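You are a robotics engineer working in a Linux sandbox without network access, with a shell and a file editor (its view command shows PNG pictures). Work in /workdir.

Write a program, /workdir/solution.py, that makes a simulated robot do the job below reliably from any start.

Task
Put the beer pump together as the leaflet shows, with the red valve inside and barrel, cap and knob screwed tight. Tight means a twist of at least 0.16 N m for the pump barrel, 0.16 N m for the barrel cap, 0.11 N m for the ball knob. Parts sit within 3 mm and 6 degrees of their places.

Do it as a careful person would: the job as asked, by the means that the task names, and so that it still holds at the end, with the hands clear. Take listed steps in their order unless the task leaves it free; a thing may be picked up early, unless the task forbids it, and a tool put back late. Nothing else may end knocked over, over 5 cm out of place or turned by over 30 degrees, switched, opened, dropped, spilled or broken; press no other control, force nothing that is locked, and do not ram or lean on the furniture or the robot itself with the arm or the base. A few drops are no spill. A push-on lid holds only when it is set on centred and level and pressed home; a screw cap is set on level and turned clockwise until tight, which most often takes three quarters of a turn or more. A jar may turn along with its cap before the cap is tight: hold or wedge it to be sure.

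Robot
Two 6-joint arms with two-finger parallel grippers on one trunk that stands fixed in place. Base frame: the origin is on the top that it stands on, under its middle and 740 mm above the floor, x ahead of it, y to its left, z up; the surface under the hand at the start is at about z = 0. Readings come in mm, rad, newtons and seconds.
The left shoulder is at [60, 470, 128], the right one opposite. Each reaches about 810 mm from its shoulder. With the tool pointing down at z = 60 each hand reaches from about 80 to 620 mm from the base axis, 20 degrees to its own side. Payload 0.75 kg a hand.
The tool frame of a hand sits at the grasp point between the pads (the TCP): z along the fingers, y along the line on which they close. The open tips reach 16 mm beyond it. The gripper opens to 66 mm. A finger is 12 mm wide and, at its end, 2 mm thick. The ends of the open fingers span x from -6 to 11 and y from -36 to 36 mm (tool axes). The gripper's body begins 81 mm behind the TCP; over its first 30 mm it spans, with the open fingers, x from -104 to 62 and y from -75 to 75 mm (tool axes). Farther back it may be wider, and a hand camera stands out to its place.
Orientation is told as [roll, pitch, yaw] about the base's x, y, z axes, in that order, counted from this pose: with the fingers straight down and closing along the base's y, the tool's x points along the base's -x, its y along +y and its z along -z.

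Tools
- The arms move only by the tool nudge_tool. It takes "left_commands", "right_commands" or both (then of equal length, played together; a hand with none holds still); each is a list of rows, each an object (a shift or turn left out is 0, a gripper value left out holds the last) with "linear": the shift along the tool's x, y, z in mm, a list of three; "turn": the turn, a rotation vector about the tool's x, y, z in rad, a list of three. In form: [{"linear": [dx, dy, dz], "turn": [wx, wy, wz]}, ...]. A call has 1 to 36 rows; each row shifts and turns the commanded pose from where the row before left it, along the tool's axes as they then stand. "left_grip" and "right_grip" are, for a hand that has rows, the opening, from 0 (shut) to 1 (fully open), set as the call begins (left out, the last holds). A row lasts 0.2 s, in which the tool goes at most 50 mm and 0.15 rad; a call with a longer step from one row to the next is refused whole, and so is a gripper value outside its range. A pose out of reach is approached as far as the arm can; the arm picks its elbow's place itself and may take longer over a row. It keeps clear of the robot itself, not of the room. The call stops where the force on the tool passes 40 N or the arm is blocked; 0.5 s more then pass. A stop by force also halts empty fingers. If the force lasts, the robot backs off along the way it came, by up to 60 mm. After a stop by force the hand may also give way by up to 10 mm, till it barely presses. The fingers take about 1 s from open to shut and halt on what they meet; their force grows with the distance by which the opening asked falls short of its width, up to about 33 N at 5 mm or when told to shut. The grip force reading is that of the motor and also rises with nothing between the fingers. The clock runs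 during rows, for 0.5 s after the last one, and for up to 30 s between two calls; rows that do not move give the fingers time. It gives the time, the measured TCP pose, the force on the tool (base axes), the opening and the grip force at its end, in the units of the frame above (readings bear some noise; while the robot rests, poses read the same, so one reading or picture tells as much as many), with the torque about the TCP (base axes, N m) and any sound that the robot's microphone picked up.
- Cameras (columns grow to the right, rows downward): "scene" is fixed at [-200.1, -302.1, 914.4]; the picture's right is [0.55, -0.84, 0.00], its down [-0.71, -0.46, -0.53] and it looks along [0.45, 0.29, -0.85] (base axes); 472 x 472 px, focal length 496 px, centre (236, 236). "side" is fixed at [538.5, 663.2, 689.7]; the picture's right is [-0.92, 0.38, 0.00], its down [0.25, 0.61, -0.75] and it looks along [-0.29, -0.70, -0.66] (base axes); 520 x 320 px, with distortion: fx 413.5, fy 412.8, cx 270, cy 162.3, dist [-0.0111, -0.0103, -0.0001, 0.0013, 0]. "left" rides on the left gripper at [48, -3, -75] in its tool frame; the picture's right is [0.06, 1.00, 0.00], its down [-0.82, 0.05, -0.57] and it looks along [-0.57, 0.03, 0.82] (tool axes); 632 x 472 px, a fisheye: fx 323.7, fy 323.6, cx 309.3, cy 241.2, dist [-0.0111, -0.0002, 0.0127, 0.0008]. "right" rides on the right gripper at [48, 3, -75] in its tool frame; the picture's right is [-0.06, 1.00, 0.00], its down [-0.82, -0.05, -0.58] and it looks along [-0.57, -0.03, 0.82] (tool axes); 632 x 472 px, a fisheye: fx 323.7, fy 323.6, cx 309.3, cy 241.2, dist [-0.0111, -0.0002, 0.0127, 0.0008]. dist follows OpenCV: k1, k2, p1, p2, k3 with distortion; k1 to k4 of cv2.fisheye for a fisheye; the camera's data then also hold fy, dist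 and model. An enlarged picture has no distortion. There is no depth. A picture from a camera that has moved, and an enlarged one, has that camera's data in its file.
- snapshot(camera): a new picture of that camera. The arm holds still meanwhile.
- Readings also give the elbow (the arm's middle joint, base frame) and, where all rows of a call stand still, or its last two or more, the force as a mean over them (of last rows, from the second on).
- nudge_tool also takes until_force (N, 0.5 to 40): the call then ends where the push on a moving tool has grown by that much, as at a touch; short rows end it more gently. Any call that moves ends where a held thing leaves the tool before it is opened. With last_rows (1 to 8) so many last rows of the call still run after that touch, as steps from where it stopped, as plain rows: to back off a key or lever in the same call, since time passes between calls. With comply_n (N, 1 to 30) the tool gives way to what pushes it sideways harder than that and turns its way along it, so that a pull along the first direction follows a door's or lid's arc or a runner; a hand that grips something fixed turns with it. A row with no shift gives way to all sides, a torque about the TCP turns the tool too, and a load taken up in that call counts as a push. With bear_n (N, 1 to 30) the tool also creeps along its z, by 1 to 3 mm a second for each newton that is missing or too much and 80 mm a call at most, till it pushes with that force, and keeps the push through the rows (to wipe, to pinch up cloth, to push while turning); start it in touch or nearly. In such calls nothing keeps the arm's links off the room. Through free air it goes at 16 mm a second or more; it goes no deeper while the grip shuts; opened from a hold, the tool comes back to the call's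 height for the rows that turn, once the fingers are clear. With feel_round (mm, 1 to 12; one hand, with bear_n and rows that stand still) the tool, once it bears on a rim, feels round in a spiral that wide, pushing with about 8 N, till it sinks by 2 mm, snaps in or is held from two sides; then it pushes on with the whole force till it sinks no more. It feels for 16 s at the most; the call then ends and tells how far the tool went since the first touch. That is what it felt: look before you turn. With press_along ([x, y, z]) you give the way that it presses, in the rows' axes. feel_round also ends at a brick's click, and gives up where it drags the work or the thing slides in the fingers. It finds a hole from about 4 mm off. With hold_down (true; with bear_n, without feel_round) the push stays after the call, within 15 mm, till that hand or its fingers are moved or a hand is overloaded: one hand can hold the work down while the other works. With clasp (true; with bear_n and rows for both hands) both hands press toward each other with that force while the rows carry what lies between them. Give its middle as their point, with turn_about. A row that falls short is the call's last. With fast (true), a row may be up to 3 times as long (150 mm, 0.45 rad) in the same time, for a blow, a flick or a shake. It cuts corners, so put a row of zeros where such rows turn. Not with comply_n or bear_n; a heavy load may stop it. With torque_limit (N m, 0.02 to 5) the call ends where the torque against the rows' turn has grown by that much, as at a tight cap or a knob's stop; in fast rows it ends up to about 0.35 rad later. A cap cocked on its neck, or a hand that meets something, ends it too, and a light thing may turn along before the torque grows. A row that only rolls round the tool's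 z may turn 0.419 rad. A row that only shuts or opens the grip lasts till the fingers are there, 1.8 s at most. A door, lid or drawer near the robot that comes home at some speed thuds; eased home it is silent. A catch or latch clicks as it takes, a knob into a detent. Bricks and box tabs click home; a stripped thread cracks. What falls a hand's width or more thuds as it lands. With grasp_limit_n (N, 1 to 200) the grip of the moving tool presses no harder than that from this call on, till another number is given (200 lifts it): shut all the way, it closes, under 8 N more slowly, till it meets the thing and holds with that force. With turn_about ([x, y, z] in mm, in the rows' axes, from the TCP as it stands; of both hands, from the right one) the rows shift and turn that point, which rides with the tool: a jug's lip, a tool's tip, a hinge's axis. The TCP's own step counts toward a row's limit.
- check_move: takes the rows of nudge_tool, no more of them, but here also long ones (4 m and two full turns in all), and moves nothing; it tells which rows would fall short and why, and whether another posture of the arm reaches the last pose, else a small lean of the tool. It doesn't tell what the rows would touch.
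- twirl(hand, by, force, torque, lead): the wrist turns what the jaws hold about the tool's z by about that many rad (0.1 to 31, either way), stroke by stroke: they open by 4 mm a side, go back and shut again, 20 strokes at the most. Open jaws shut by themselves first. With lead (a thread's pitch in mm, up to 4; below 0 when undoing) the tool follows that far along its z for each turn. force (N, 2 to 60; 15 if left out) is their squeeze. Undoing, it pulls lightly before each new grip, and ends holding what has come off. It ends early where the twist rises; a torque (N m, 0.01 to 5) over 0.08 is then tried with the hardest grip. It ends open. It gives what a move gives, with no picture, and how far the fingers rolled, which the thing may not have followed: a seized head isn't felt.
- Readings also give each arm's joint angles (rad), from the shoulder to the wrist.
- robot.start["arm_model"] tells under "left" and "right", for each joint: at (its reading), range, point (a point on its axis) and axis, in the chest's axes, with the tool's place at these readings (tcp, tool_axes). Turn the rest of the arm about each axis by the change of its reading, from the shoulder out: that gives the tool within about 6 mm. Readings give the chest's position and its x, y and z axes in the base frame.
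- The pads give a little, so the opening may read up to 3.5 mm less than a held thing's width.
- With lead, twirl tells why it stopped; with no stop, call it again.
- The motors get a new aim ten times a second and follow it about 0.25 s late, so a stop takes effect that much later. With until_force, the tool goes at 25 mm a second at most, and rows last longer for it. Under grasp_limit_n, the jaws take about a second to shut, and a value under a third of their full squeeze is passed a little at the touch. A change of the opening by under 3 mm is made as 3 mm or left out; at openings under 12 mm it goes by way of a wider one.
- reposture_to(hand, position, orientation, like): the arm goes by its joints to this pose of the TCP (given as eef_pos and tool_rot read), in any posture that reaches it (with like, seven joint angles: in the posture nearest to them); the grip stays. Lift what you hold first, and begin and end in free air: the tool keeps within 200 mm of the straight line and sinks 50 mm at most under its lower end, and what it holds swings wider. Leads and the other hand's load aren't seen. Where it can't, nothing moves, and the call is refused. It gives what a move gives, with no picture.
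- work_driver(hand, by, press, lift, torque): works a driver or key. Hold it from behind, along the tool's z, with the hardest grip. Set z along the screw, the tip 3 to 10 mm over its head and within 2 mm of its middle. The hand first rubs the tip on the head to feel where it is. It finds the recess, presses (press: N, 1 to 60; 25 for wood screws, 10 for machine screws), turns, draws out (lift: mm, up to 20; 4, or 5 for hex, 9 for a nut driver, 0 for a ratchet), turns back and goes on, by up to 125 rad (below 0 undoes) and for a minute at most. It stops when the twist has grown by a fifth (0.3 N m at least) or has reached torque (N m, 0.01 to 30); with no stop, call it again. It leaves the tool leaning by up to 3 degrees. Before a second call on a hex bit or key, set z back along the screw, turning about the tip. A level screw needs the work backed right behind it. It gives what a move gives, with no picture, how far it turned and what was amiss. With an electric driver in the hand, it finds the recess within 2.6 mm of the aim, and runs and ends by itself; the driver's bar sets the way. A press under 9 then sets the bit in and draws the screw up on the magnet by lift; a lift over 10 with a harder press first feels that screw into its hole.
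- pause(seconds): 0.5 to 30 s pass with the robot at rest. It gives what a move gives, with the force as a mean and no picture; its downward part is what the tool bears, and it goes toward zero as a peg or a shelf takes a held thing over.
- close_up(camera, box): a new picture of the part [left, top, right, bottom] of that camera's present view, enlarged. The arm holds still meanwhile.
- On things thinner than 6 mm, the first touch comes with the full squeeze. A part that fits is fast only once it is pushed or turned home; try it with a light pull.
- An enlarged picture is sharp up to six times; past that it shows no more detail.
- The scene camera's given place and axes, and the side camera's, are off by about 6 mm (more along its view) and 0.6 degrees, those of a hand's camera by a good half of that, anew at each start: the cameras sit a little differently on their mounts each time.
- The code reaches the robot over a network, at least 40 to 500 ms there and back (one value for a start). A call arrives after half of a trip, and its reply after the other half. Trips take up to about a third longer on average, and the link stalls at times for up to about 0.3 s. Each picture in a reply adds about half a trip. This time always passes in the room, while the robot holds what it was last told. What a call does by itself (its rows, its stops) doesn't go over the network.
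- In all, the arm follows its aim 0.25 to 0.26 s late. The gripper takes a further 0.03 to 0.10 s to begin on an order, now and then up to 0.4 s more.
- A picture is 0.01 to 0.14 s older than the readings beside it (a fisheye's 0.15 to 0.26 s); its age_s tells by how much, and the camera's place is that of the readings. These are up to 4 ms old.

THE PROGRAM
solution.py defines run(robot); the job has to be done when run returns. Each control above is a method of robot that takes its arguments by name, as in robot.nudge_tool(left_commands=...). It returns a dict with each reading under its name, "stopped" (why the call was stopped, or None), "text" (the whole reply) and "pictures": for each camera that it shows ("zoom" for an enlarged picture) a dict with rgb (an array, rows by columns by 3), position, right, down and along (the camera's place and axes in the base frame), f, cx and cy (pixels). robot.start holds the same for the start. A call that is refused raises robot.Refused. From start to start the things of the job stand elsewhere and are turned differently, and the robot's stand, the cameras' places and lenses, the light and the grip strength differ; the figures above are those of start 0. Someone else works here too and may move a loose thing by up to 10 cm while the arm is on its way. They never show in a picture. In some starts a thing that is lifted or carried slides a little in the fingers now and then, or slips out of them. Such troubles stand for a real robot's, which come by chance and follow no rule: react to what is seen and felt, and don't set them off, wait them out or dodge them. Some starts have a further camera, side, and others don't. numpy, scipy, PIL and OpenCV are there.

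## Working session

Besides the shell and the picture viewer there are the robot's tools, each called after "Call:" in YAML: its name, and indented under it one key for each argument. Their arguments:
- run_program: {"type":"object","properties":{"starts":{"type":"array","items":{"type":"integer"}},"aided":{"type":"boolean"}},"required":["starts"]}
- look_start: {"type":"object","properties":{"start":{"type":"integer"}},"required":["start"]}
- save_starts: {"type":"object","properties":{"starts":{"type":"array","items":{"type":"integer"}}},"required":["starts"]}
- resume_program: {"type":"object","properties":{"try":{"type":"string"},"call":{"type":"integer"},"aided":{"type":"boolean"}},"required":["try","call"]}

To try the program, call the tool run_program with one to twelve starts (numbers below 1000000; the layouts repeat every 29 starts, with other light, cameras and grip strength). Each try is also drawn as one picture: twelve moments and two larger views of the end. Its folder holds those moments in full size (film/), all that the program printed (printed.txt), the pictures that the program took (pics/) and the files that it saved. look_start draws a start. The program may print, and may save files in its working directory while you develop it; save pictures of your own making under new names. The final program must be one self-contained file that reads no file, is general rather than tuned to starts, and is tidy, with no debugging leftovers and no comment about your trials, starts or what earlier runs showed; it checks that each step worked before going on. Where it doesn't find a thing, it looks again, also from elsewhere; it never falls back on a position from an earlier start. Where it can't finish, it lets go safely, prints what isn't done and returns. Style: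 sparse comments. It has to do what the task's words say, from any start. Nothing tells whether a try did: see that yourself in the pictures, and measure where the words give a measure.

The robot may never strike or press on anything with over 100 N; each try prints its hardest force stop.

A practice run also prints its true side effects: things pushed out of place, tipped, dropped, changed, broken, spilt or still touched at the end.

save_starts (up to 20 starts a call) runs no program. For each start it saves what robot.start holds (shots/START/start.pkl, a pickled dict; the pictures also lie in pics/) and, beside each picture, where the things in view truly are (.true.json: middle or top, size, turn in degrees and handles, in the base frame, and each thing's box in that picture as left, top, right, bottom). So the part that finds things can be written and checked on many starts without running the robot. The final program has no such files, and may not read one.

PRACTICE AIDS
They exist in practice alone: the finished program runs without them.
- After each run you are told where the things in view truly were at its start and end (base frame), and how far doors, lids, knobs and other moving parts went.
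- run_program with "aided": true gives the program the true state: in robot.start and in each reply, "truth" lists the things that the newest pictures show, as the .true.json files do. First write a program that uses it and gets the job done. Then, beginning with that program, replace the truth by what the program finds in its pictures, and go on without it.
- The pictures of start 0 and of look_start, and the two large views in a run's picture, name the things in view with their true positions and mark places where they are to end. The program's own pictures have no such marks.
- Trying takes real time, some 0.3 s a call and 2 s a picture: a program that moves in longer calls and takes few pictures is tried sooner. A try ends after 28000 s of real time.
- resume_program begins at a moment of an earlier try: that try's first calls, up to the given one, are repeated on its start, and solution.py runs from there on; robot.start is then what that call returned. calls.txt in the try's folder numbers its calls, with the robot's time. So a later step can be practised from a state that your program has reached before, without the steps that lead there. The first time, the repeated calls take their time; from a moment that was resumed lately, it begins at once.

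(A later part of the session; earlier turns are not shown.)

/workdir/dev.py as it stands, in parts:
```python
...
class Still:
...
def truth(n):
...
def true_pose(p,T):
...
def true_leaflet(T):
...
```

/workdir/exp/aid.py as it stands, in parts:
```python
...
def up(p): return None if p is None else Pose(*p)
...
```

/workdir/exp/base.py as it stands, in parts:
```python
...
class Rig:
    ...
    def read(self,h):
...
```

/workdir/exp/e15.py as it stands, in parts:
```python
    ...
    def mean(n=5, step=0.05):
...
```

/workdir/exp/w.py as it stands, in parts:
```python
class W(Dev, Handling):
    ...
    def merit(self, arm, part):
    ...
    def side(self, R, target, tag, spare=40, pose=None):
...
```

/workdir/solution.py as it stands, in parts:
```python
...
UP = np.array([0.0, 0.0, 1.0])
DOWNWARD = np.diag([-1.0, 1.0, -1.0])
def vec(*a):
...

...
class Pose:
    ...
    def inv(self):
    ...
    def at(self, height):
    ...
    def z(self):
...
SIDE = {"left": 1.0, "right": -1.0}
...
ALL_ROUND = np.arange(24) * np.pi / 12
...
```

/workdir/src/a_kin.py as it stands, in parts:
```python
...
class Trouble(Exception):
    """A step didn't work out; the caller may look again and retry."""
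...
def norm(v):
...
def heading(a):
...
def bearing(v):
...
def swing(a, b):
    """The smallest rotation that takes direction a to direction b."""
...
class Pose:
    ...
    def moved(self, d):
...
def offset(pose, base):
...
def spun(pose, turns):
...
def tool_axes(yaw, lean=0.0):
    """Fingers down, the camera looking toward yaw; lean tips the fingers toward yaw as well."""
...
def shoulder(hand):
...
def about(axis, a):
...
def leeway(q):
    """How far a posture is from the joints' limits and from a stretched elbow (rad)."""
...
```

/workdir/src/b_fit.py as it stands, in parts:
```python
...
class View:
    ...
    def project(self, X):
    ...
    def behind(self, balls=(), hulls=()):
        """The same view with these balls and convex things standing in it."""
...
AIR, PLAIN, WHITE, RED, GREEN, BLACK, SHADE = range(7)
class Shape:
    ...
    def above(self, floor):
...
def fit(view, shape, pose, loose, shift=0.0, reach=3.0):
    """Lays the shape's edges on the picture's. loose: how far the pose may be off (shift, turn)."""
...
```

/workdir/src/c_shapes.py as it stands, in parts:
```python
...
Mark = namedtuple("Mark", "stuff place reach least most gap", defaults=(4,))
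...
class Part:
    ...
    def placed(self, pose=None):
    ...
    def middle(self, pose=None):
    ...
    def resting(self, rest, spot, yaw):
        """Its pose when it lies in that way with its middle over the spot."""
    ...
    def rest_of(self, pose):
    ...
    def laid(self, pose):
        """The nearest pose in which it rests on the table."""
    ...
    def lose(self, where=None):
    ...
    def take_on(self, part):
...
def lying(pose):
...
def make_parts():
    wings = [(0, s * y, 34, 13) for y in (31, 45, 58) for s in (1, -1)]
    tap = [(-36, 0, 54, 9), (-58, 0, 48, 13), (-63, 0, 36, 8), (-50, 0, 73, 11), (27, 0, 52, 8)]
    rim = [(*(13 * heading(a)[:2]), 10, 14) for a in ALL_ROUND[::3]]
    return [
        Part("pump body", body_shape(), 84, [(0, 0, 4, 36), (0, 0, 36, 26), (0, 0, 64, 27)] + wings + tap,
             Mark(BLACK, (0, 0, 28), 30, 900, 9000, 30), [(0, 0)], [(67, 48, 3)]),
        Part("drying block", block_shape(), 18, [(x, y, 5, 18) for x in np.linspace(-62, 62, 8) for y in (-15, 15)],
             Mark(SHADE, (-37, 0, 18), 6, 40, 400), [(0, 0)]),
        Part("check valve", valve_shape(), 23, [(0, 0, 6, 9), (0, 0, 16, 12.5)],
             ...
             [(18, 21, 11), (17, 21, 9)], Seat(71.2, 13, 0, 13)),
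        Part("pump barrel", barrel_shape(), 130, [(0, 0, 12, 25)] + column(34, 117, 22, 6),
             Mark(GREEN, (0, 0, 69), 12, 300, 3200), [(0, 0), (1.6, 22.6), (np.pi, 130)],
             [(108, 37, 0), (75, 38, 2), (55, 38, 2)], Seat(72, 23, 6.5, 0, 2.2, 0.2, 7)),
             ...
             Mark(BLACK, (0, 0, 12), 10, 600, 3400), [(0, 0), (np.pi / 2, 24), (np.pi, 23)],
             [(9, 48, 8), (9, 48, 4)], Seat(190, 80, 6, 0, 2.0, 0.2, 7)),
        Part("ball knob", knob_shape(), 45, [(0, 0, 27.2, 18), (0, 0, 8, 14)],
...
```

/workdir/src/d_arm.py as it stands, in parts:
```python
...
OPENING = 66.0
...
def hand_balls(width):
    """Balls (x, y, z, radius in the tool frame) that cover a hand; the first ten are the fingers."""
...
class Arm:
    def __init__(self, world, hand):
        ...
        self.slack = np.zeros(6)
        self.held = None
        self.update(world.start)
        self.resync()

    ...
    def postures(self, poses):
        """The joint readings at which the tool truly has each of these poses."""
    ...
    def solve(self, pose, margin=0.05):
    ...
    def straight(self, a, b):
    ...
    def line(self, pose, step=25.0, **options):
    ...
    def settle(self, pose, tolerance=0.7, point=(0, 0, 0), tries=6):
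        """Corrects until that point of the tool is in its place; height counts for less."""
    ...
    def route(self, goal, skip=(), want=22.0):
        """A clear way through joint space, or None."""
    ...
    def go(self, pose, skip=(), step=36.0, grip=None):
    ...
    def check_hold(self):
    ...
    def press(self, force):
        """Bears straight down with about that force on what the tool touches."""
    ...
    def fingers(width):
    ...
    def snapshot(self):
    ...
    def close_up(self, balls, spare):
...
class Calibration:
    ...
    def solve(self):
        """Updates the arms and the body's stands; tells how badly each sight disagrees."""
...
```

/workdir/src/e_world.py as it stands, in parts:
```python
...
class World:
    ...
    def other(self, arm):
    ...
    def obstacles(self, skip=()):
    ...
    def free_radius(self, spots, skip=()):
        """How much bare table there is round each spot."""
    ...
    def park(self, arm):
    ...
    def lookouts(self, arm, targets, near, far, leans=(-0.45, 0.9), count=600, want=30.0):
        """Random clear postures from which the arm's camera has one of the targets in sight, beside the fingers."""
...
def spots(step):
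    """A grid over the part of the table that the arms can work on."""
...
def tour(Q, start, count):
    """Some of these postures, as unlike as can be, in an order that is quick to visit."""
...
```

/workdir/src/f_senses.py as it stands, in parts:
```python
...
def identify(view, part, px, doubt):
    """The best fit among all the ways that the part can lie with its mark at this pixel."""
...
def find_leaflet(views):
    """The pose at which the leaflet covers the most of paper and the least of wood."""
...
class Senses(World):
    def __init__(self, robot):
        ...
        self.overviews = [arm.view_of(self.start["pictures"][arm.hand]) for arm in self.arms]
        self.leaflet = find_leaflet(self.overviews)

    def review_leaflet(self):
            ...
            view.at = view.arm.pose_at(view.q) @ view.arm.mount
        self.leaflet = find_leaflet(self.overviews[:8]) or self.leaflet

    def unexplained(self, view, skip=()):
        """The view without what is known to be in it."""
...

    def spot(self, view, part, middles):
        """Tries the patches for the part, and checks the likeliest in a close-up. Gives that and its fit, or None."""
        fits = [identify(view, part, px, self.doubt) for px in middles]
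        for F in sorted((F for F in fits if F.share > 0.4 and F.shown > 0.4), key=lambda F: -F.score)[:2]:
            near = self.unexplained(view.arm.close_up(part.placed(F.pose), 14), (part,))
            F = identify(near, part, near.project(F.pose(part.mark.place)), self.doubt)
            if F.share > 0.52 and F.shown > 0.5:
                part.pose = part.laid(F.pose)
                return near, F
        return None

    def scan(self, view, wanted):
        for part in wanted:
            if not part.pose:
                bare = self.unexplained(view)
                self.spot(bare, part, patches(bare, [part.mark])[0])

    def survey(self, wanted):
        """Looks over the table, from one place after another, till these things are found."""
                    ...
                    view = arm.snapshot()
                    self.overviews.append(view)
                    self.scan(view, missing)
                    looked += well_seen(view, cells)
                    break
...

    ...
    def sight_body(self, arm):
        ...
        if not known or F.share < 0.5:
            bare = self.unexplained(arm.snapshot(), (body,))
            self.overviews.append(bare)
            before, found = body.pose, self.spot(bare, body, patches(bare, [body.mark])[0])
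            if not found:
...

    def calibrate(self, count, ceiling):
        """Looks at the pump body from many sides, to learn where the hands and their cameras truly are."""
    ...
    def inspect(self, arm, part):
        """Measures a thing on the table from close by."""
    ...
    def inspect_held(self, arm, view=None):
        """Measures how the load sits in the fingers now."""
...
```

View /workdir/v/a.png

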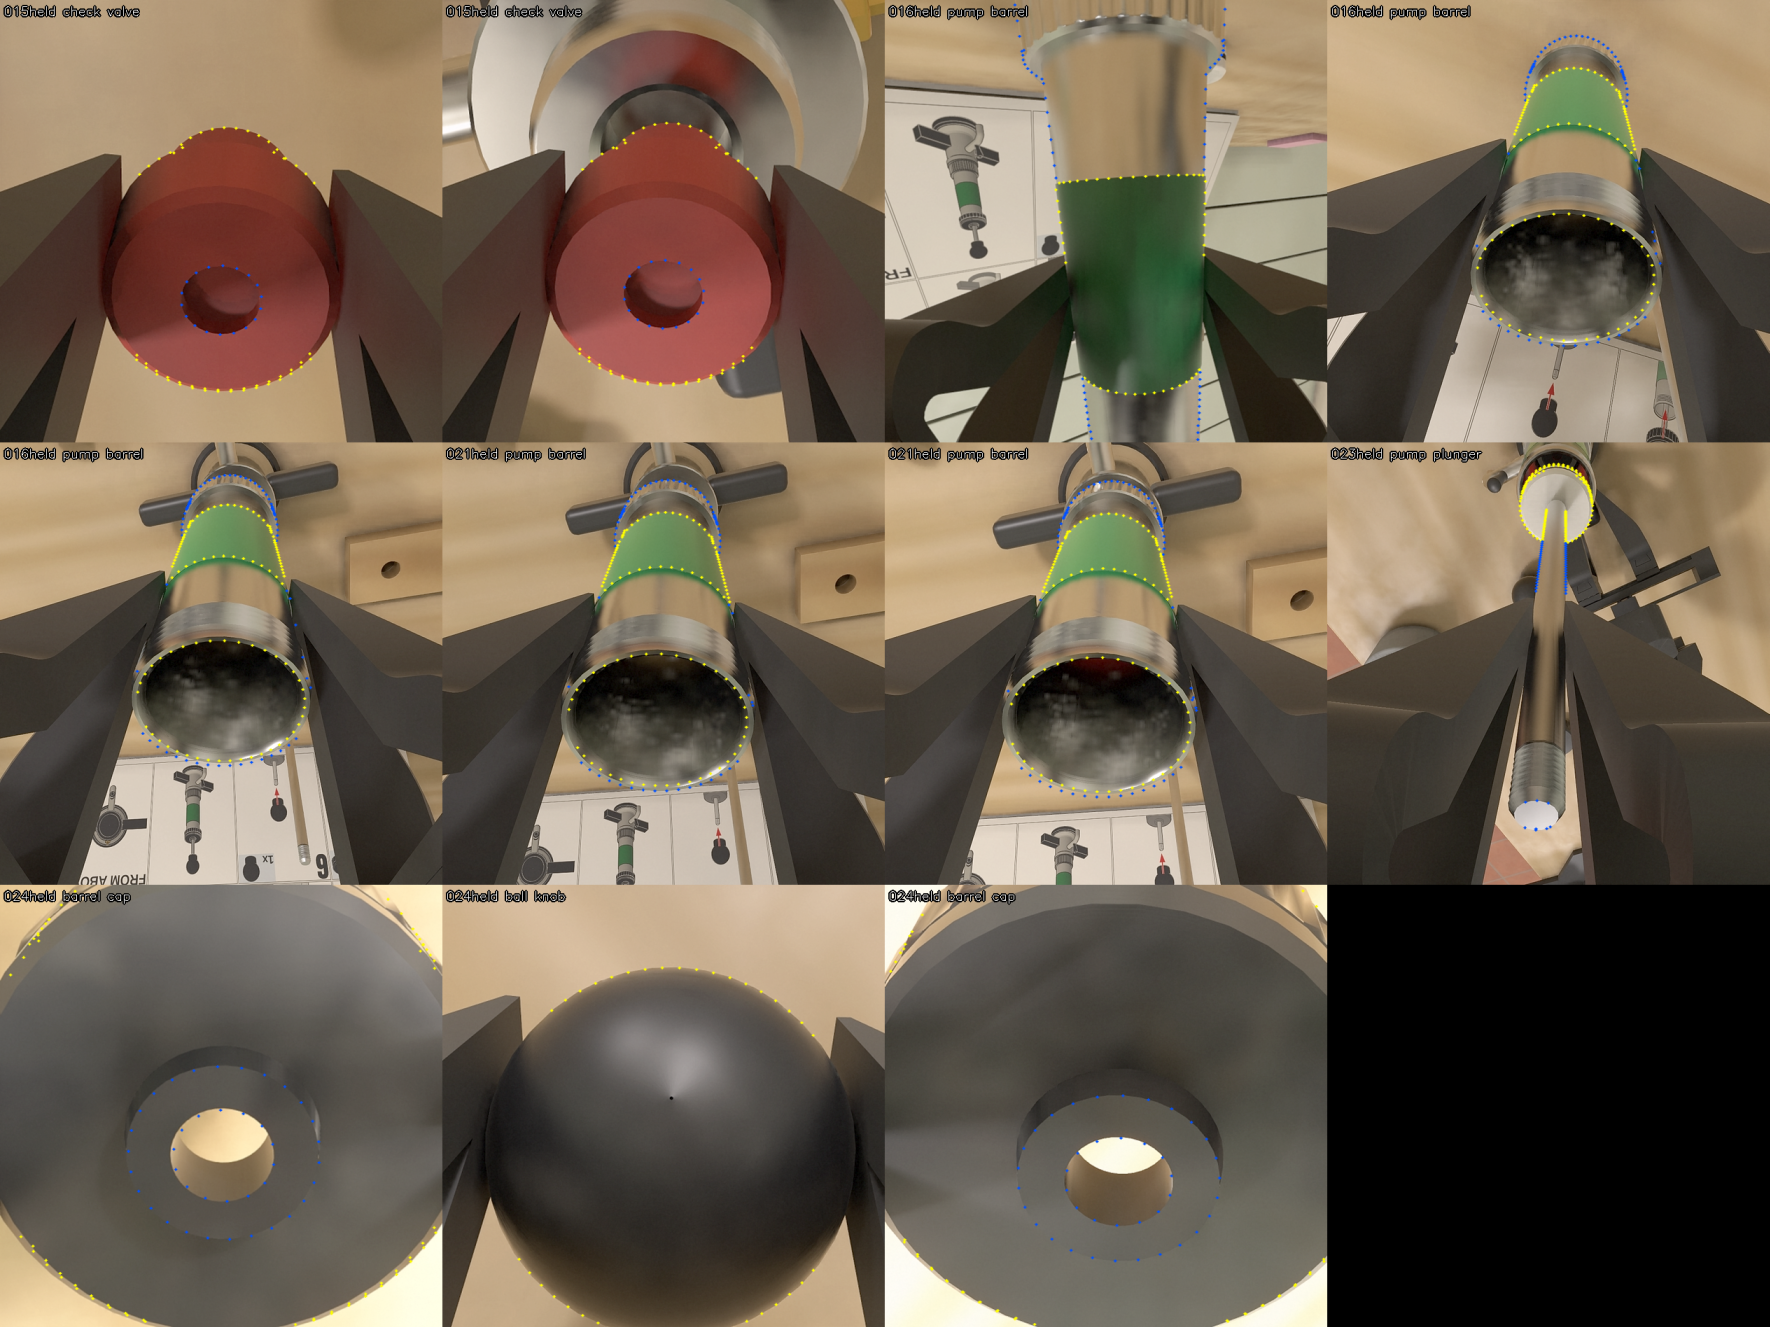

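```bash
cd /workdir && cat > src/g_handling.py <<'E'


# ---------------------------------------------------------------- picking up and setting down

class Grip:
    """A part's pose in the tool frame. With no slant the fingers come down along its axis."""

    def __init__(self, part, hold, slant=0.0, frame=Pose()):
        self.part, self.slant = part, slant
        self.height, self.width, depth = hold
        R = about(1, slant) @ DOWNWARD
        self.pose = Pose(vec(0, 0, depth) - self.height * R[:, 2], R) @ frame.inv()
        self.opening = min(self.width + 22, OPENING)
        balls = part.placed(self.pose)
        between = np.abs(balls[:, 0]) < balls[:, 3] + 14
        self.back = float(np.clip(np.max(balls[between, 3] - balls[between, 2], initial=0) + 28, 45, 85))
        palm = hand_balls(self.width)[10:]
        self.possible = (cdist(balls[:, :3], palm[:, :3]) - balls[:, 3:] - palm[:, 3]).min() > 4

    def backed(self, tool, share=1.0):
        return tool.moved(-share * self.back * tool.z)


# One way to apply a grip: how good it is, the tool's pose, and the part's.
Take = namedtuple("Take", "score arm grip tool face")


def best_of(takes):
    return max(filter(None, takes), key=lambda take: take.score, default=None)


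def centred(pose, height):
    """A held part's pose once the closing pads have centred it and squared it up."""
    R = swing(pose.z, pose.z * (1, 0, 1)) @ pose.R
    return Pose(pose.at(height) * (1, 0, 1) - height * R[:, 2], R)


def matched(tool, held, goal):
    """The tool pose nearest to `tool` that gives what it holds the goal's place and axis."""
    R = swing(tool.R @ held.z, goal.z) @ tool.R
    return Pose(goal.p - R @ held.p, R)


class Handling(Senses):
    def faces(self, part, pose):
        """The poses that are all the same to a grip on the part."""
        if part is self.body:
            return spun(pose, (0, np.pi))
        return spun(pose, [a + b for a in (0, np.pi) for b in (0, 0.15, -0.15)] if lying(pose) else ALL_ROUND)

    def take(self, arm, grip, faces, skip=(), lift=25.0):
        """The best way to apply this grip to any of the faces; None if all are blocked."""
        held = grip.pose.inv()
        tools = [face @ held for face in faces]
        keep = [i for i, tool in enumerate(tools) if tool.z[2] < 0.05 and tool([(-4, 0, 16), (8.5, 0, 16)])[:, 2].min() > 1.2]
        if not keep or not grip.possible:
            return None
        stages = (lambda t: t, lambda t: grip.backed(t, 0.5), grip.backed, lambda t: t.moved(lift * UP))
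        Q = np.stack([arm.postures([stage(tools[i]) for i in keep]) for stage in stages], 1)
        free = leeway(Q).min(1)
        ok = (free > 0.06) & (np.nan_to_num(np.abs(Q - Q[:, :1]).max((1, 2))) < 0.8)
        if not ok.any():
            return None
        keep, Q, free = np.array(keep)[ok], Q[ok], free[ok]
        skip = (grip.part, self.other(arm)) + skip
        room = arm.room(Q.reshape(-1, 6), skip, width=grip.opening, load=False, slim=5.5).reshape(-1, 4)
        score = (np.minimum(room[:, 0], 14) + np.minimum(room[:, 1:].min(1), 25)) / 39 + 2 * np.minimum(free, 0.3)
        score -= [abs(tools[i].R[2, 1]) + 0.3 * (1 + tools[i].z[2]) for i in keep] + 0.02 * np.abs(Q[:, 0] - arm.q).max(1)
        k = np.argmax(np.where(room.min(1) > 5, score, -9))
        return Take(score[k], arm, grip, tools[keep[k]], faces[keep[k]]) if room[k].min() > 5 else None

    def close_on(self, arm, grip, tool):
        """Goes in from the backed pose and shuts the fingers. Tells whether they met what they should."""
        arm.line(grip.backed(tool, 0.6))
        arm.line(tool.moved(UP - 3 * tool.z), 12)
        arm.settle(tool, 0.8)
        arm.grip(0)
        print("close", arm.hand, grip.part.name, "width %.1f" % arm.width, tool.inv()(arm.pose.p))  #dbg
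        if -6.5 < arm.width - grip.width < 2.5:
            return True
        self.let_go(arm, grip)
        return False

    def let_go(self, arm, grip):
        arm.held = arm.steadies = None
        arm.grip(grip.opening)
        for share in (1, 0.6, 0.3):
            if arm.straight(arm.pose, grip.backed(arm.pose, share)):
                arm.line(grip.backed(arm.pose, share), 14)
                break

    def pick(self, take):
        """Tells whether the part is now held; if not, it has at least been looked at anew."""
        _, arm, grip, tool, face = take
        part = grip.part
        self.park(self.other(arm))
        arm.go(grip.backed(tool), grip=grip.opening)
        if not self.inspect(arm, part):
            return False
        if part is self.body:
            face = max(self.faces(part, part.pose), key=lambda f: f.R[:, 0] @ face.R[:, 0])
        else:
            face = Pose(part.pose.p, swing(face.z, part.pose.z) @ face.R)
        if not self.close_on(arm, grip, face @ grip.pose.inv()):
            part.lose()
            return False
        grip.pose = centred(arm.pose.inv() @ (part.pose if part is self.body else face), grip.height)
        arm.held = grip
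        arm.line(arm.pose.moved(25 * UP), 10)
        arm.check_hold()
        return True

    def place(self, arm, faces):
        grip, part = arm.held, arm.held.part
        take = self.take(arm, grip, faces)
        if not take:
            raise Trouble("there is no room to set the %s down" % part.name)
        arm.go(take.tool.moved(25 * UP))
        self.inspect_held(arm)
        tool = matched(take.tool, grip.pose, take.face)
        arm.line(tool.moved(4 * UP), 10)
        arm.settle(tool.moved(3 * UP), 1.5)
        arm.line(tool.moved(-0.8 * UP), 3, learn=False)
        self.rest()
        arm.check_hold()
        print("place", part.name, (arm.pose @ grip.pose).p - take.face.p)  #dbg
        part.pose = part.laid(arm.pose @ grip.pose)
        self.let_go(arm, grip)

    def bare_spots(self, part, rest):
        """Where the part would fit in that rest, and how good each place is."""
        X = spots(30)
        spare = self.free_radius(X, (part,)) - 30 - (part.length / 2 if 1 < rest[0] < 2 else part.radius)
        worth = np.minimum(spare, 30) / 60 - np.linalg.norm(X - part.middle(), axis=1) / 1000
        return X[spare > 0], worth[spare > 0]

    def all_ways(self, part, rest, spot):
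        spins = (0, np.pi) if 1 < rest[0] < 2 else (0,)
        return [face for yaw in ALL_ROUND for face in spun(part.resting(rest, spot, yaw), spins)]

    def plan_shift(self, part, rest, merit):
        """How to take the part and where to set it down in that rest, so that merit(pose) is good."""
        now, faces, takes = part.rest_of(part.pose)[0], self.faces(part, part.pose), []
        for slant in np.arange(-23, 24) * 0.12:
            if max(abs(abs(slant) - now), abs(abs(slant) - rest[0])) < 1.35:
                for hold in part.holds:
                    grip = Grip(part, hold, slant)
                    takes += filter(None, (self.take(arm, grip, faces) for arm in self.arms))
        takes = [(take.score - 0.004 * abs(take.grip.height - 0.55 * part.length), take) for take in takes]
        takes = sorted(takes, key=lambda t: -t[0])[:30]
        places = [(worth + merit(part.resting(rest, spot, 0)), spot) for spot, worth in zip(*self.bare_spots(part, rest)) if takes]
        plans, tried = [], 0
        for worth, spot in sorted(places, key=lambda p: -p[0])[:60]:
            if worth < -3 or tried >= 5:
                break
            faces = self.all_ways(part, rest, spot)
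            for score, take in takes:
                put = self.take(take.arm, take.grip, faces)
                plans += [(worth + score + put.score, take, faces)] if put else []
            tried += bool(plans)
        return max(plans, key=lambda plan: plan[0])[1:] if plans else None

    def put_down(self, arm):
        """Sets the load down, any way up that it can rest."""
        part = arm.held.part
        part.pose = arm.pose @ arm.held.pose
        for rest in part.rests:
            X, worth = self.bare_spots(part, rest)
            for spot in X[np.argsort(-worth)[:40]]:
                faces = self.all_ways(part, rest, spot)
                if self.take(arm, arm.held, faces):
                    return self.place(arm, faces)
        raise Trouble("there is no room to set the %s down" % part.name)
E
cat > src/h_pump.py <<'E'


# ---------------------------------------------------------------- putting the pump together

# How far the wrist rolls either way, and the places tried when a part doesn't go in (mm).
STROKE = 2.8
NEARBY = [vec(0, 0, 0)] * 2 + [1.6 * heading(a) for a in (0, 2.1, 4.2)]


class Job(Handling):
    def __init__(self, robot):
        super().__init__(robot)
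        self.top, self.helper = self.arms
        self.todo = self.parts[2:]
        self.is_on = False

    def seat_of(self, part):
        return self.body.pose.moved(part.seat.height * UP)

    def get_ready(self):
        for view in self.overviews[:2]:
            self.scan(view, [self.body])
        self.survey([self.body])
        if self.doubt:
            self.calibrate(5, 190)
            self.review_leaflet()
            self.look_at_leaflet()
        self.survey(self.parts[:2] + self.todo)

    # ---- where to work

    def sweep(self, part, pose):
        """Balls that cover the upper hand while it screws the part onto a pump body at that pose."""
        grip, seat = Grip(part, part.holds[0]), pose.moved((part.seat.height + 3) * UP)
        Q = self.top.postures([face @ grip.pose.inv() for face in spun(seat, ALL_ROUND[::2])])
        X, radii = self.top.balls(Q[np.isfinite(Q).all(1)], width=grip.opening, load=False)
        return np.c_[X.reshape(-1, 3), np.tile(radii, len(X))]

    def steadying(self, part, pose, skip=()):
        """How the helper holds the pump against the twist on this part: by the rod, the barrel or a wing."""
        body, take = self.body, None
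        self.reserved = self.sweep(part, pose)
        if part is not self.barrel:
            hold, slants = ((234, 8, 4), (1.3, 1.4, 1.5)) if part is self.knob else ((135, 38, 2), (1.0, 1.15, 1.3, 1.45))
            take = best_of(self.take(self.helper, Grip(body, hold, s * slant), spun(pose, ALL_ROUND), skip, 0)
                           for slant in slants for s in (1, -1))
        if not take and part is not self.knob:
            wings = [Grip(body, (0, 16, 0), -s * slant, Pose([0, s * 54, 35], about(2, np.pi / 2)))
                     for slant in (0.8, 0.9, 1.0, 1.1, 1.2) for s in (1, -1)]
            take = best_of(self.take(self.helper, grip, [pose], skip, 0) for grip in wings)
        self.reserved = self.reserved[:0]
        return take

    def suits(self, pose):
        """How well both hands can work on a pump that stands there; None if they can't."""
        turn = bearing(pose.p - shoulder(self.top.hand))
        Q = self.top.postures([Pose(pose.p + z * UP, tool_axes(turn)) for z in (100, 190, 290, 350)])
        if leeway(Q).min() < 0.08:
            return None
        Q = np.concatenate([Q + (0, 0, 0, 0, 0, a) for a in np.linspace(-STROKE, STROKE, 9)])
        if self.top.room(Q[np.arange(len(Q)) % 4 > 0], (self.body, self.helper), load=False).min() < 15:
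            return None
        holds = [self.steadying(part, pose, tuple(self.todo[:k + 1])) for k, part in enumerate(self.todo) if part.seat.pitch]
        return np.mean([hold.score for hold in holds]) if all(holds) else None

    def plan_stand(self):
        """Which hand works from above, and where the pump body is to stand for that."""
        body, X = self.body, spots(20)
        free, plans = self.free_radius(X, (body,)), []
        for self.top, self.helper in (self.arms, self.arms[::-1]):
            takes = [self.take(self.top, Grip(body, body.holds[0], s), self.faces(body, body.pose)) for s in (0, 0.2, -0.2, 0.4, -0.4)]
            take = takes[0] or best_of(takes)
            worth = np.minimum(free - 85, 25) / 40 - np.linalg.norm(X - (230, 140 * SIDE[self.top.hand], 0), axis=1) / 150
            found = 0
            for k in np.argsort(-worth)[:40] if take else ():
                if free[k] < 62 or found >= 4:
                    continue
                for yaw in bearing(body.pose.R[:, 0]) + vec(0, 0.4, -0.4):
                    pose = Pose(X[k], about(2, yaw))
                    clear = cdist(body.placed(pose)[:, :3], self.obstacles((body,))[:, :3]).min() > 50
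                    score = clear and self.take(self.top, take.grip, self.faces(body, pose)) and self.suits(pose)
                    if score:
                        plans.append((worth[k] + score + 0.3 * take.score, take, pose))
                        found += 1
                        break
        return max(plans, key=lambda plan: plan[0])[1:] if plans else None

    def stand_body(self):
        for _ in range(5):
            self.survey([self.body] + self.todo)
            plan = self.plan_stand()
            if not plan:
                self.move_aside(vec(230, 140 * np.sign(self.body.pose.p[1] + 0.1), 0))
                continue
            take, pose = plan
            self.top, self.helper = take.arm, self.other(take.arm)
            print("stand", self.top.hand, pose.p, bearing(pose.R[:, 0]), take.grip.slant)  #dbg
            if self.pick(take):
                take.grip.pose = max(spun(take.grip.pose, (0, np.pi)), key=lambda f: (self.top.pose @ f).R[:, 0] @ self.body.pose.R[:, 0])
                self.place(self.top, [pose])
                return self.calibrate(4, 60)
        raise Trouble("the pump body can't be stood where both hands reach it")

    def move_aside(self, place, keep=None):
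        """Moves the loose part that lies nearest to a place away from it."""
        for part in sorted((p for p in self.todo if p is not keep), key=lambda p: norm((p.middle() - place)[:2])):
            plan = self.plan_shift(part, part.rest_of(part.pose), lambda pose: min(norm((pose.p - place)[:2]) - 200, 0) / 20)
            if plan:
                return self.shift(*plan)
        raise Trouble("nothing can be moved out of the way")

    # ---- getting a part into the upper hand

    def direct(self, part, pose):
        """The take from which the part can go straight onto the pump."""
        faces = self.faces(part, pose)
        for slants in ((0,), (0.3, -0.3), (0.6, -0.6), (0.85, -0.85))[:4 if part is self.valve else 1]:
            take = best_of(self.take(self.top, Grip(part, part.holds[0], slant), faces) for slant in slants)
            if take:
                return take
        return None

    def shift(self, take, faces):
        print("shift", take.grip.part.name, take.arm.hand, "slant %.2f" % take.grip.slant, take.grip.height, faces[0].p, faces[0].z[2])  #dbg
        if self.pick(take):
            self.place(take.arm, faces)

    def plan_fetch(self, part):
        """A shift that stands the part up for the upper hand, or else lays it where that is easier."""
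        def ready(pose):
            take = self.take(self.top, grip, self.faces(part, pose)[::2])
            return take.score if take else -9

        grip = Grip(part, part.holds[0])
        return (self.plan_shift(part, part.rests[0], ready)
                or self.plan_shift(part, part.rests[1], lambda pose: -norm((pose.p - (300, 0, 0))[:2]) / 150))

    def fetch(self, part):
        for _ in range(8):
            self.survey([self.body] + self.todo)
            take = self.direct(part, part.pose)
            plan = not take and self.plan_fetch(part)
            if plan:
                self.shift(*plan)
            elif not take:
                self.move_aside(part.middle(), part)
            elif self.pick(take):
                return
        raise Trouble("the %s can't be picked up" % part.name)

    # ---- setting it on

    def over(self, part):
        """The tool pose that seats the held part, with the wrist wound back if it is to be screwed."""
        arm, seat = self.top, part.seat
        tools = [face @ arm.held.pose.inv() for face in spun(self.seat_of(part), ALL_ROUND)]
        Q = np.stack([arm.postures([tool.moved(h * UP) for tool in tools]) for h in (0, seat.entry / 2, seat.entry + 18)], 1)
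        free = leeway(Q).min(1)
        ok = np.nonzero(free > 0.055)[0]
        if not len(ok):
            raise Trouble("the %s arm can't reach over the pump" % arm.hand)
        room = arm.room(Q[ok].reshape(-1, 6), (self.body,), load=False).reshape(len(ok), -1).min(1)
        roll = np.abs(Q[ok, 0, 5] - (STROKE * SIDE[arm.hand] if seat.pitch else arm.q[5]))
        return tools[ok[np.argmax(np.minimum(room, 25) / 25 + np.minimum(free[ok], 0.2) - 0.1 * roll)]]

    def line_up(self, part):
        """Measures the held part and the top of the pump in one picture. Tells whether the pump is there."""
        arm, body = self.top, self.body
        load, floor = part.placed(arm.pose @ arm.held.pose), max(part.seat.height + part.seat.hidden - 60, 0)
        view = arm.close_up(np.r_[load, body.placed()[body.balls[:, 2] > floor - 10]], 6)
        self.inspect_held(arm, view)
        view = view.behind(part.placed(arm.pose @ arm.held.pose))
        F = fit(view, body.shape.above(floor), body.pose, (4, 4, 0.8, 0.002, 0.002, 0.05), 6)
        print("line up", "%.2f %.2f" % (F.share, F.shown), offset(F.pose, body.pose)[:3])  #dbg
        if F.share > 0.45:
            body.pose = body.laid(F.pose)
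        return F.share > 0.45 or F.shown < 0.1

    def rise(self, part):
        """How far the held part is above its seat."""
        self.rest()
        return (self.top.pose @ self.top.held.pose).p[2] - part.seat.height

    def lower(self, part, tool):
        """Lowers the part in stages. Tells whether it went all the way, without being held up."""
        arm, seat = self.top, part.seat
        stages = [h for h in (seat.entry - 7, seat.start + 9) if seat.start + 8 < h < seat.entry]
        for height in stages + [seat.start - 4]:
            arm.line(tool.moved(height * UP), 4, learn=False, until_force=14.0)
            rise = self.rise(part)
            print("  lower", height, "%.1f" % rise, tool.inv()(arm.pose.p)[:2])  #dbg
            if rise > max(height, seat.start) + 3:
                return False
        return True

    def set_on(self, part):
        arm, seat = self.top, part.seat
        self.park(self.helper)
        arm.go(self.over(part).moved((seat.entry + 18) * UP))
        for miss in NEARBY:
            if not self.line_up(part):
                raise Trouble("the pump isn't where it stood")
            if part is self.knob and not self.helper.steadies:
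                self.steady(part)
            tool = matched(arm.pose, arm.held.pose, self.seat_of(part).moved(miss))
            arm.line(tool.moved((seat.entry + 6) * UP), 8)
            arm.settle(tool.moved((seat.entry + 5) * UP), 0.5, arm.held.pose.p)
            arm.check_hold()
            self.is_on = self.lower(part, tool)
            if self.is_on:
                return
            arm.line(tool.moved((seat.entry + 18) * UP), 8, learn=False)
            arm.check_hold()
        raise Trouble("the %s doesn't go on" % part.name)

    # ---- screwing it tight

    def steady(self, part):
        take = self.steadying(part, self.body.pose)
        if take:
            self.helper.go(take.grip.backed(take.tool), grip=take.grip.opening)
            if self.close_on(self.helper, take.grip, take.tool):
                self.helper.steadies = take.grip

    def regrip(self, part):
        arm, grip = self.top, self.top.held
        arm.press(0)
        height = self.rise(part) + part.seat.height
        arm.grip(grip.opening)
        arm.roll(-STROKE - arm.rolled, 0.4)
        grip.pose = Grip(part, part.holds[0]).pose
        arm.settle(matched(arm.pose, grip.pose, self.body.pose.moved(height * UP)), 0.6)
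        grip.pose = Pose(arm.pose.inv()(self.body.pose.at(height)) * (0, 0, 1), grip.pose.R)
        arm.grip(0)
        arm.check_hold()

    def screw(self, part):
        """Turns the part stroke by stroke till the twist says that it is tight."""
        arm, seat = self.top, part.seat
        if not self.helper.steadies:
            self.steady(part)
        due, turned = 2 * np.pi * seat.start / seat.pitch, 0.0
        while turned < 1.3 * due + 14:
            if arm.rolled > STROKE - 0.5:
                self.regrip(part)
            arm.press(seat.push * (1.3 if turned > due + 6 else 1))
            before = arm.rolled
            stopped = arm.roll(STROKE - before, 0.15 if turned < 0.6 * due else 0.07, torque_limit=seat.twist)
            turned += arm.rolled - before
            print("  stroke %.1f rise %.1f twist %.2f" % (turned, self.rise(part), arm.twist), stopped, (arm.pose.p - self.body.pose.p)[:2])  #dbg
            if stopped and self.tighten(part):
                if self.rise(part) > 2.5 and turned < 0.6 * due:
                    arm.roll(-min(arm.rolled + STROKE, 1.5), 0.1)
                    continue
                return arm.press(0)
        raise Trouble("the %s doesn't get tight" % part.name)

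    def tighten(self, part):
        """Twists on in small steps. Tells whether the part resists as a tight one does."""
        arm, seat, twists = self.top, part.seat, []
        if arm.rolled > STROKE - 0.2:
            self.regrip(part)
        arm.press(seat.push)
        while len(twists) < 10 and max(twists, default=0) < 1.9 * seat.twist:
            arm.roll(0.025, 0.025)
            twists.append(arm.twist)
        print("  tighten", np.round(twists, 2))  #dbg
        return twists[-1] > 1.9 * seat.twist or np.mean(twists[-4:]) > 1.3 * seat.twist

    # ---- checking

    def release(self):
        for arm in self.top, self.helper:
            if arm.held or arm.steadies:
                self.let_go(arm, arm.held or arm.steadies)

    def measure(self, part):
        """From the side: how far above its seat the part sits on the pump. None if it isn't there."""
        seat = self.seat_of(part)
        balls = part.placed(seat)
        balls = balls[balls[:, 2] > part.seat.height + part.seat.hidden]
        part.pose, shape = seat, part.shape.above(part.seat.hidden - 0.5)
        self.park(self.top)
        Q = self.lookouts(self.helper, balls[:, :3].mean(0), 140, 220, (0.2, 1.2), 1500)
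        for q in [q for q in tour(Q, self.helper.q, 5) if self.helper.route(q)][:3] if len(Q) else ():
            self.helper.go(q)
            view = self.helper.close_up(balls, 12)
            F = max((fit(view, shape, seat.moved(h * UP), (1.5, 1.5, 4, 0.02, 0.02, 0.01), 3) for h in (0, 5, 10)), key=lambda F: F.share)
            print("measure", part.name, "%.2f %.2f" % (F.share, F.shown), F.pose.p - seat.p, F.pose.z[:2])  #dbg
            if F.share > 0.5 and F.shown > 0.4:
                return F.pose.p[2] - seat.p[2]
        part.lose()
        return None

    def mount(self, part):
        if self.is_on:
            take = self.take(self.top, Grip(part, part.holds[0]), self.faces(part, part.pose), (self.body,))
            if not take or not self.grasp(take):
                raise Trouble("the %s can't be gripped on the pump" % part.name)
        else:
            self.fetch(part)
            self.set_on(part)
        if part.seat.pitch:
            self.screw(part)
        part.pose = self.seat_of(part)
        self.release()
        rise = self.measure(part)
        if rise is None or rise > 2.8:
            raise Trouble("the %s doesn't sit in its place" % part.name)
        self.body.take_on(part)
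        part.pose, self.is_on = None, False
        self.todo.remove(part)
        print("The %s is in place." % part.name)

    def work(self):
        self.get_ready()
        self.stand_body()
        while self.todo:
            self.mount(self.todo[0])
        for arm in self.arms:
            self.park(arm)
E
python - <<'E'
s=open('/workdir/src/f_senses.py').read()
a=s.index('    def spot(self'); b=s.index('    def scan(')
s=s[:a]+'''    def spot(self, view, part, middles):
        """Tries the patches for the part, and checks the likeliest in a close-up. Gives that and its fit, or None."""
        alike = [self.cap, self.knob] if part in (self.cap, self.knob) else [part]
        fits = [identify(view, part, px, self.doubt) for px in middles]
        for F in sorted((F for F in fits if F.share > 0.45 and F.shown > 0.6), key=lambda F: -F.share)[:2]:
            near = self.unexplained(view.arm.close_up(part.placed(F.pose), 14), (part,))
            px = near.project(F.pose(part.mark.place))
            F, seen = max(((identify(near, p, px, self.doubt), p) for p in alike), key=lambda f: f[0].share)
            print("spot", part.name, seen is part, "%.2f %.2f" % (F.share, F.shown), F.pose.p, F.pose.z)  #dbg
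            if seen is part and F.share > 0.55 and F.shown > 0.7:
                part.pose = part.laid(F.pose)
                return near, F
        return None

'''+s[b:]
s=s.replace('''    def unexplained(self''','''    def look_at_leaflet(self):
        """Each arm looks at the leaflet's end on its side."""
        self.ceiling = 190
        for arm in self.arms if self.leaflet else ():
            Q = self.lookouts(arm, self.leaflet(LEAFLET * (-1, 0.8 * SIDE[arm.hand], 0)), 330, 450, (-0.1, 0.6), want=50)
            if len(Q):
                self.park(self.other(arm))
                arm.go(tour(Q, arm.q, 1)[0])
                self.overviews.append(arm.snapshot())
                self.review_leaflet()
                self.scan(self.overviews[-1], self.parts)
        self.ceiling = 0

    def unexplained(self''')
s=s.replace('''            bare = self.unexplained(arm.snapshot(), (body,))
            self.overviews.append(bare)
''','''            bare = self.unexplained(arm.snapshot(), (body,))
''')
s=s.replace('''                    self.overviews.append(view)
                    self.scan(view, missing)''','''                    self.scan(view, missing)''')
s=s.replace("find_leaflet(self.overviews[:8])","find_leaflet(self.overviews)")
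open('/workdir/src/f_senses.py','w').write(s)
s=open('/workdir/src/d_arm.py').read()
s=s.replace("        self.held = None\n        self.update","        self.held = self.steadies = None\n        self.update")
open('/workdir/src/d_arm.py','w').write(s)
s=open('/workdir/src/c_shapes.py').read()
s=s.replace("[(9, 48, 8), (9, 48, 4)]","[(9, 48, 9), (9, 48, 4)]")
s=s.replace('''             Mark(GREEN, (0, 0, 69), 12, 300, 3200), [(0, 0), (1.6, 22.6), (np.pi, 130)],''','''             Mark(GREEN, (0, 0, 69), 12, 300, 3200), [(0, 0), (1.6, 22.6), (np.pi, 130)],''')
open('/workdir/src/c_shapes.py','w').write(s)
E
cat > /tmp/t5.py <<'E'
exec(open('/workdir/dev.py').read())
rng=eval(sys.argv[1])
for n in rng:
    w=Job(Still(n)); T=truth(n); w.doubt=0; w.leaflet=true_leaflet(T)
    for p in w.parts:
        P=true_pose(p,T)
        if P and p is w.knob: P=Pose(P.p,P.R); c=p.middle(P); P=p.resting(p.rests[1],c,bearing(P.z)+np.pi/2)
        p.pose=P and p.laid(P)
    for a in w.arms: a.q=a.solve(Pose([150,350*SIDE[a.hand],300],tool_axes(-.9*SIDE[a.hand],.3)))
    t0=time.time(); plan=w.plan_stand()
    if not plan: print(n,'NO STAND',w.body.pose.p); continue
    take,pose=plan; w.top,w.helper=take.arm,w.other(take.arm)
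    out='%d %s %s>%s yaw %.1f s%.1f free %.0f (%.0fs)'%(n,w.top.hand[0],w.body.pose.p[:2].round(),pose.p[:2],bearing(pose.R[:,0]),take.grip.slant,w.free_radius(pose.p[None],(w.body,))[0],time.time()-t0)
    w.body.pose=pose
    for p in list(w.todo):
        out+=' | '+p.name.split()[1]
        if not p.pose: out+=' unseen'
        for k in range(3 if p.pose else 0):
            t0=time.time(); take=w.direct(p,p.pose)
            if take: out+=' %.1f'%take.score+(' s%.1f'%take.grip.slant if take.grip.slant else ''); break
            plan=w.plan_fetch(p)
            if not plan: out+=' STUCK'; break
            take,faces=plan; out+=' [%s s%.1f %.1f%s %.0fs]'%(take.arm.hand[0],take.grip.slant,take.score,' lay' if lying(faces[0]) else '',time.time()-t0); p.pose=p.laid(w.take(take.arm,take.grip,faces).face)
        p.pose=None
        if p.seat.pitch:
            h=w.steadying(p,pose); out+=' h%.1f/%d/%.1f'%(h.score,h.grip.width,h.grip.slant) if h else ' NOHOLD'
        w.body.take_on(p); w.todo.remove(p)
    print(out,flush=True)
E
export OMP_NUM_THREADS=1 OPENBLAS_NUM_THREADS=1; python /tmp/t5.py "range(0,15)" > /tmp/o1 2>&1 & python /tmp/t5.py "range(15,29)" > /tmp/o2 2>&1; wait; cat /tmp/o1 /tmp/o2
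```

```text
0 r [310.  50.]>[ 230. -140.] yaw 0.0 s0.4 free 111 (4s) | valve 1.5 s-0.6 | barrel [r s1.3 1.5 6s] 1.6 h0.9/16/-0.8 | plunger [l s0.4 1.6 7s] 1.6 | cap 1.4 h1.1/38/-1.4 | knob [l s0.7 1.5 8s] 1.6 h1.2/8/-1.5
1 r [260.   0.]>[ 170. -100.] yaw -0.4 s0.0 free 114 (8s) | valve [l s0.0 1.6 7s] 1.6 | barrel [r s1.0 1.5 7s] 1.6 h1.4/16/-0.8 | plunger [l s0.4 1.6 5s] 1.6 | cap 1.4 h1.1/38/-1.4 | knob [r s-1.7 1.5 lay 9s] [l s1.0 1.5 5s] 1.6 h1.2/8/-1.5
2 r [260.   0.]>[  90. -180.] yaw -0.4 s0.0 free 110 (17s) | valve [l s0.0 1.6 6s] 1.6 | barrel [r s1.3 1.3 5s] 1.6 h1.3/16/-0.8 | plunger [l s0.0 1.6 7s] 1.6 | cap 1.4 h1.1/38/-1.4 | knob [r s1.0 1.3 6s] 1.6 h1.2/8/-1.5
3 r [260.   0.]>[  90. -180.] yaw -0.4 s0.0 free 115 (11s) | valve 1.2 s0.8 | barrel [r s-1.0 1.5 4s] 1.6 h1.3/16/-0.8 | plunger [l s0.0 1.6 6s] 1.6 | cap 1.4 h1.1/38/-1.4 | knob [r s1.0 1.3 5s] 1.6 h1.2/8/-1.5
4 l [310. -50.]>[170. 120.] yaw 0.0 s0.4 free 111 (9s) | valve 1.6 | barrel [r s1.0 1.5 6s] 1.5 h0.9/16/1.0 | plunger 1.6 | cap [r s-0.2 1.4 3s] 1.4 h1.1/38/-1.4 | knob [r s0.7 1.5 8s] 1.6 h1.2/8/-1.5
5 l [260.   0.]>[170.  80.] yaw 0.0 s0.0 free 111 (5s) | valve 1.4 | barrel [r s-1.1 0.9 3s] 1.6 h1.1/16/1.0 | plunger 1.6 | cap [r s-0.1 1.4 4s] 1.4 h1.1/38/-1.4 | knob [r s0.7 1.5 6s] 1.6 h1.2/8/-1.5
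6 l [310.  50.]>[250. 120.] yaw 0.4 s0.0 free 80 (7s) | valve 1.6 | barrel [r s1.0 1.5 5s] 1.6 h1.3/16/1.0 | plunger 1.6 | cap [r s-0.2 1.4 3s] 1.4 h1.1/38/-1.4 | knob [l s0.8 1.5 6s] 1.6 h1.2/8/-1.5
7 r [260.   0.]>[ 250. -140.] yaw 0.0 s0.0 free 110 (2s) | valve 1.3 | barrel [r s1.3 1.3 4s] 1.6 h1.0/16/-0.8 | plunger [l s0.0 1.6 5s] 1.6 | cap 1.4 h1.1/38/-1.4 | knob [r s-0.5 0.8 4s] 1.6 h1.2/8/-1.5
8 r [210.  50.]>[ 310. -160.] yaw 0.0 s0.0 free 95 (4s) | valve 1.3 s0.3 | barrel [r s-0.7 1.4 7s] 1.6 h1.2/16/-0.8 | plunger [l s0.0 1.6 8s] 1.6 | cap 1.4 h1.1/38/-1.4 | knob [l s0.8 1.5 8s] 1.6 h1.2/8/-1.5
9 r [310.  50.]>[ 190. -200.] yaw 0.0 s0.4 free 111 (4s) | valve 1.6 s0.3 | barrel [l s1.3 1.3 5s] 1.6 h0.9/16/-0.8 | plunger [l s0.0 1.6 8s] 1.6 | cap 1.4 h1.1/38/-1.4 | knob [l s1.6 1.5 lay 6s] [r s0.7 1.5 8s] 1.6 h1.2/8/-1.5
10 r [310.  50.]>[ 210. -140.] yaw -0.4 s0.4 free 163 (4s) | valve 1.1 s0.3 | barrel [l s1.0 1.5 7s] 1.6 h1.4/16/-0.8 | plunger [l s0.0 1.6 7s] 1.6 | cap 1.4 h1.1/38/-1.4 | knob [l s0.7 1.3 6s] 1.6 h1.2/8/-1.5
11 l [260. 100.]>[290. 140.] yaw 0.0 s0.0 free 120 (2s) | valve 1.6 | barrel [r s1.3 1.5 4s] 1.6 h1.1/16/1.0 | plunger 1.6 | cap 1.2 h1.1/38/-1.4 | knob [r s1.1 1.3 4s] 1.6 h1.2/8/-1.5
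12 l [310.  50.]>[ 90. 180.] yaw 0.4 s0.0 free 109 (8s) | valve 1.2 | barrel [r s1.1 1.5 5s] 1.6 h1.3/16/1.0 | plunger 1.6 | cap [r s-0.1 1.4 3s] 1.4 h1.1/38/-1.4 | knob [r s0.7 1.5 6s] 1.6 h1.2/8/-1.5
13 r [310. -50.]>[ 230. -140.] yaw 0.0 s0.0 free 131 (3s) | valve [l s0.0 1.6 5s] 1.6 | barrel [r s1.1 1.5 4s] 1.6 h0.9/16/-0.8 | plunger [l s0.4 1.6 5s] 1.6 | cap 1.4 h1.1/38/-1.4 | knob [r s1.1 1.3 5s] 1.6 h1.2/8/-1.5
14 l [260. 100.]>[ 50. 220.] yaw 0.4 s0.0 free 89 (5s) | valve 1.6 | barrel [l s1.2 1.5 7s] 1.6 h1.0/16/0.9 | plunger 1.6 | cap [r s-0.1 1.4 3s] 1.4 h1.1/38/-1.4 | knob [r s0.8 1.3 7s] 1.6 h1.2/8/-1.5
15 l [260. 100.]>[290. 140.] yaw 0.0 s0.0 free 121 (2s) | valve 1.3 s-0.3 | barrel [r s-0.7 1.4 7s] 1.6 h1.1/16/1.0 | plunger 1.6 | cap [r s-0.1 1.4 3s] 1.4 h1.1/38/-1.4 | knob [r s1.0 1.5 8s] 1.6 h1.2/8/-1.5
16 l [310.  50.]>[210. 140.] yaw 0.0 s0.0 free 108 (5s) | valve 1.6 | barrel [l s-0.7 1.5 7s] 1.6 h0.9/16/1.0 | plunger 1.6 | cap [r s-0.1 1.4 4s] 1.4 h1.1/38/-1.4 | knob [r s0.7 1.5 7s] 1.6 h1.2/8/-1.5
17 r [310.  50.]>[ 210. -140.] yaw -0.4 s0.4 free 146 (4s) | valve [l s0.0 1.6 5s] 1.6 | barrel [r s-0.7 1.4 5s] 1.6 h1.4/16/-0.8 | plunger [l s0.4 1.6 5s] 1.6 | cap 1.4 h1.1/38/-1.4 | knob [r s1.0 1.3 5s] 1.6 h1.2/8/-1.5
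18 l [260. 100.]>[250. 120.] yaw 0.0 s0.0 free 118 (1s) | valve STUCK | barrel [r s1.0 1.5 6s] 1.6 h1.1/16/1.0 | plunger 1.6 | cap [r s-0.1 1.4 3s] 1.4 h1.1/38/-1.4 | knob [r s0.7 1.5 8s] 1.6 h1.2/8/-1.5
19 l [310. -50.]>[150. 140.] yaw 0.0 s0.4 free 102 (5s) | valve 1.5 s0.3 | barrel [l s1.2 1.5 5s] 1.6 h0.8/16/1.1 | plunger 1.6 | cap [r s-0.1 1.4 3s] 1.4 h1.1/38/-1.4 | knob [r s0.7 1.5 7s] 1.6 h1.2/8/-1.5
20 r [310.  50.]>[ 190. -140.] yaw -0.4 s0.4 free 109 (8s) | valve 1.6 s0.3 | barrel [r s1.1 1.5 4s] 1.6 h1.4/16/-0.8 | plunger [l s0.0 1.6 5s] 1.6 | cap 1.4 h1.1/38/-1.4 | knob [r s0.7 1.5 5s] 1.6 h1.2/8/-1.5
21 l [310.  50.]>[210. 100.] yaw 0.0 s0.0 free 111 (3s) | valve 1.6 | barrel [r s1.0 1.5 6s] 1.6 h1.1/16/1.0 | plunger [l s0.2 1.6 8s] 1.6 | cap [r s-0.1 1.4 2s] 1.4 h1.1/38/-1.4 | knob [r s0.7 1.5 7s] 1.6 h1.2/8/-1.5
22 l [260. 100.]>[270. 140.] yaw 0.0 s0.0 free 106 (2s) | valve 1.6 | barrel [r s1.3 1.4 5s] 1.6 h1.1/16/1.0 | plunger 1.6 | cap [r s-0.2 1.4 2s] 1.4 h1.1/38/-1.4 | knob [r s-0.7 1.5 7s] 1.6 h1.2/8/-1.5
23 l [310. -50.]>[190. 100.] yaw 0.0 s0.4 free 88 (5s) | valve 1.6 | barrel [r s-1.9 1.6 lay 8s] [l s-1.1 1.5 6s] 1.6 h1.0/16/1.0 | plunger 1.6 | cap [r s-0.1 1.4 3s] 1.4 h1.1/38/-1.4 | knob [r s0.7 1.5 5s] 1.6 h1.2/8/-1.5
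24 l [260. 100.]>[250. 140.] yaw 0.0 s0.0 free 111 (1s) | valve 1.6 | barrel [r s-0.7 1.4 4s] 1.6 h1.0/16/1.0 | plunger 1.6 | cap 1.4 h1.1/38/-1.4 | knob [r s-0.5 1.0 4s] 1.6 h1.2/8/-1.5
25 l [260. 100.]>[250. 140.] yaw 0.0 s0.0 free 110 (1s) | valve 1.6 | barrel [r s1.0 1.5 4s] 1.6 h1.0/16/1.0 | plunger 1.6 | cap 1.2 h1.1/38/-1.4 | knob [r s0.7 1.5 6s] 1.6 h1.2/8/-1.5
26 l [260. 100.]>[210. 100.] yaw 0.0 s0.0 free 112 (2s) | valve 1.6 | barrel [r s1.2 1.5 7s] 1.6 h1.1/16/1.0 | plunger 1.6 | cap [r s-0.1 1.4 3s] 1.4 h1.1/38/-1.4 | knob [r s0.7 1.5 7s] 1.6 h1.1/8/-1.5
27 l [260.   0.]>[170.  80.] yaw 0.4 s0.0 free 104 (35s) | valve 1.6 | barrel [r s1.1 1.5 5s] 1.6 h1.3/16/1.0 | plunger 1.4 | cap [r s-0.1 1.4 3s] 1.4 h1.1/38/-1.4 | knob [r s0.7 1.5 6s] 1.6 h1.2/8/-1.5
28 r [210. -50.]>[ 210. -140.] yaw -0.4 s0.0 free 175 (7s) | valve [l s0.0 1.6 6s] 1.6 | barrel [l s1.0 1.5 4s] 1.6 h1.4/16/-0.8 | plunger [l s0.0 1.6 6s] 1.6 | cap 1.4 h1.1/38/-1.4 | knob [r s1.0 1.4 6s] 1.6 h1.2/8/-1.5
```

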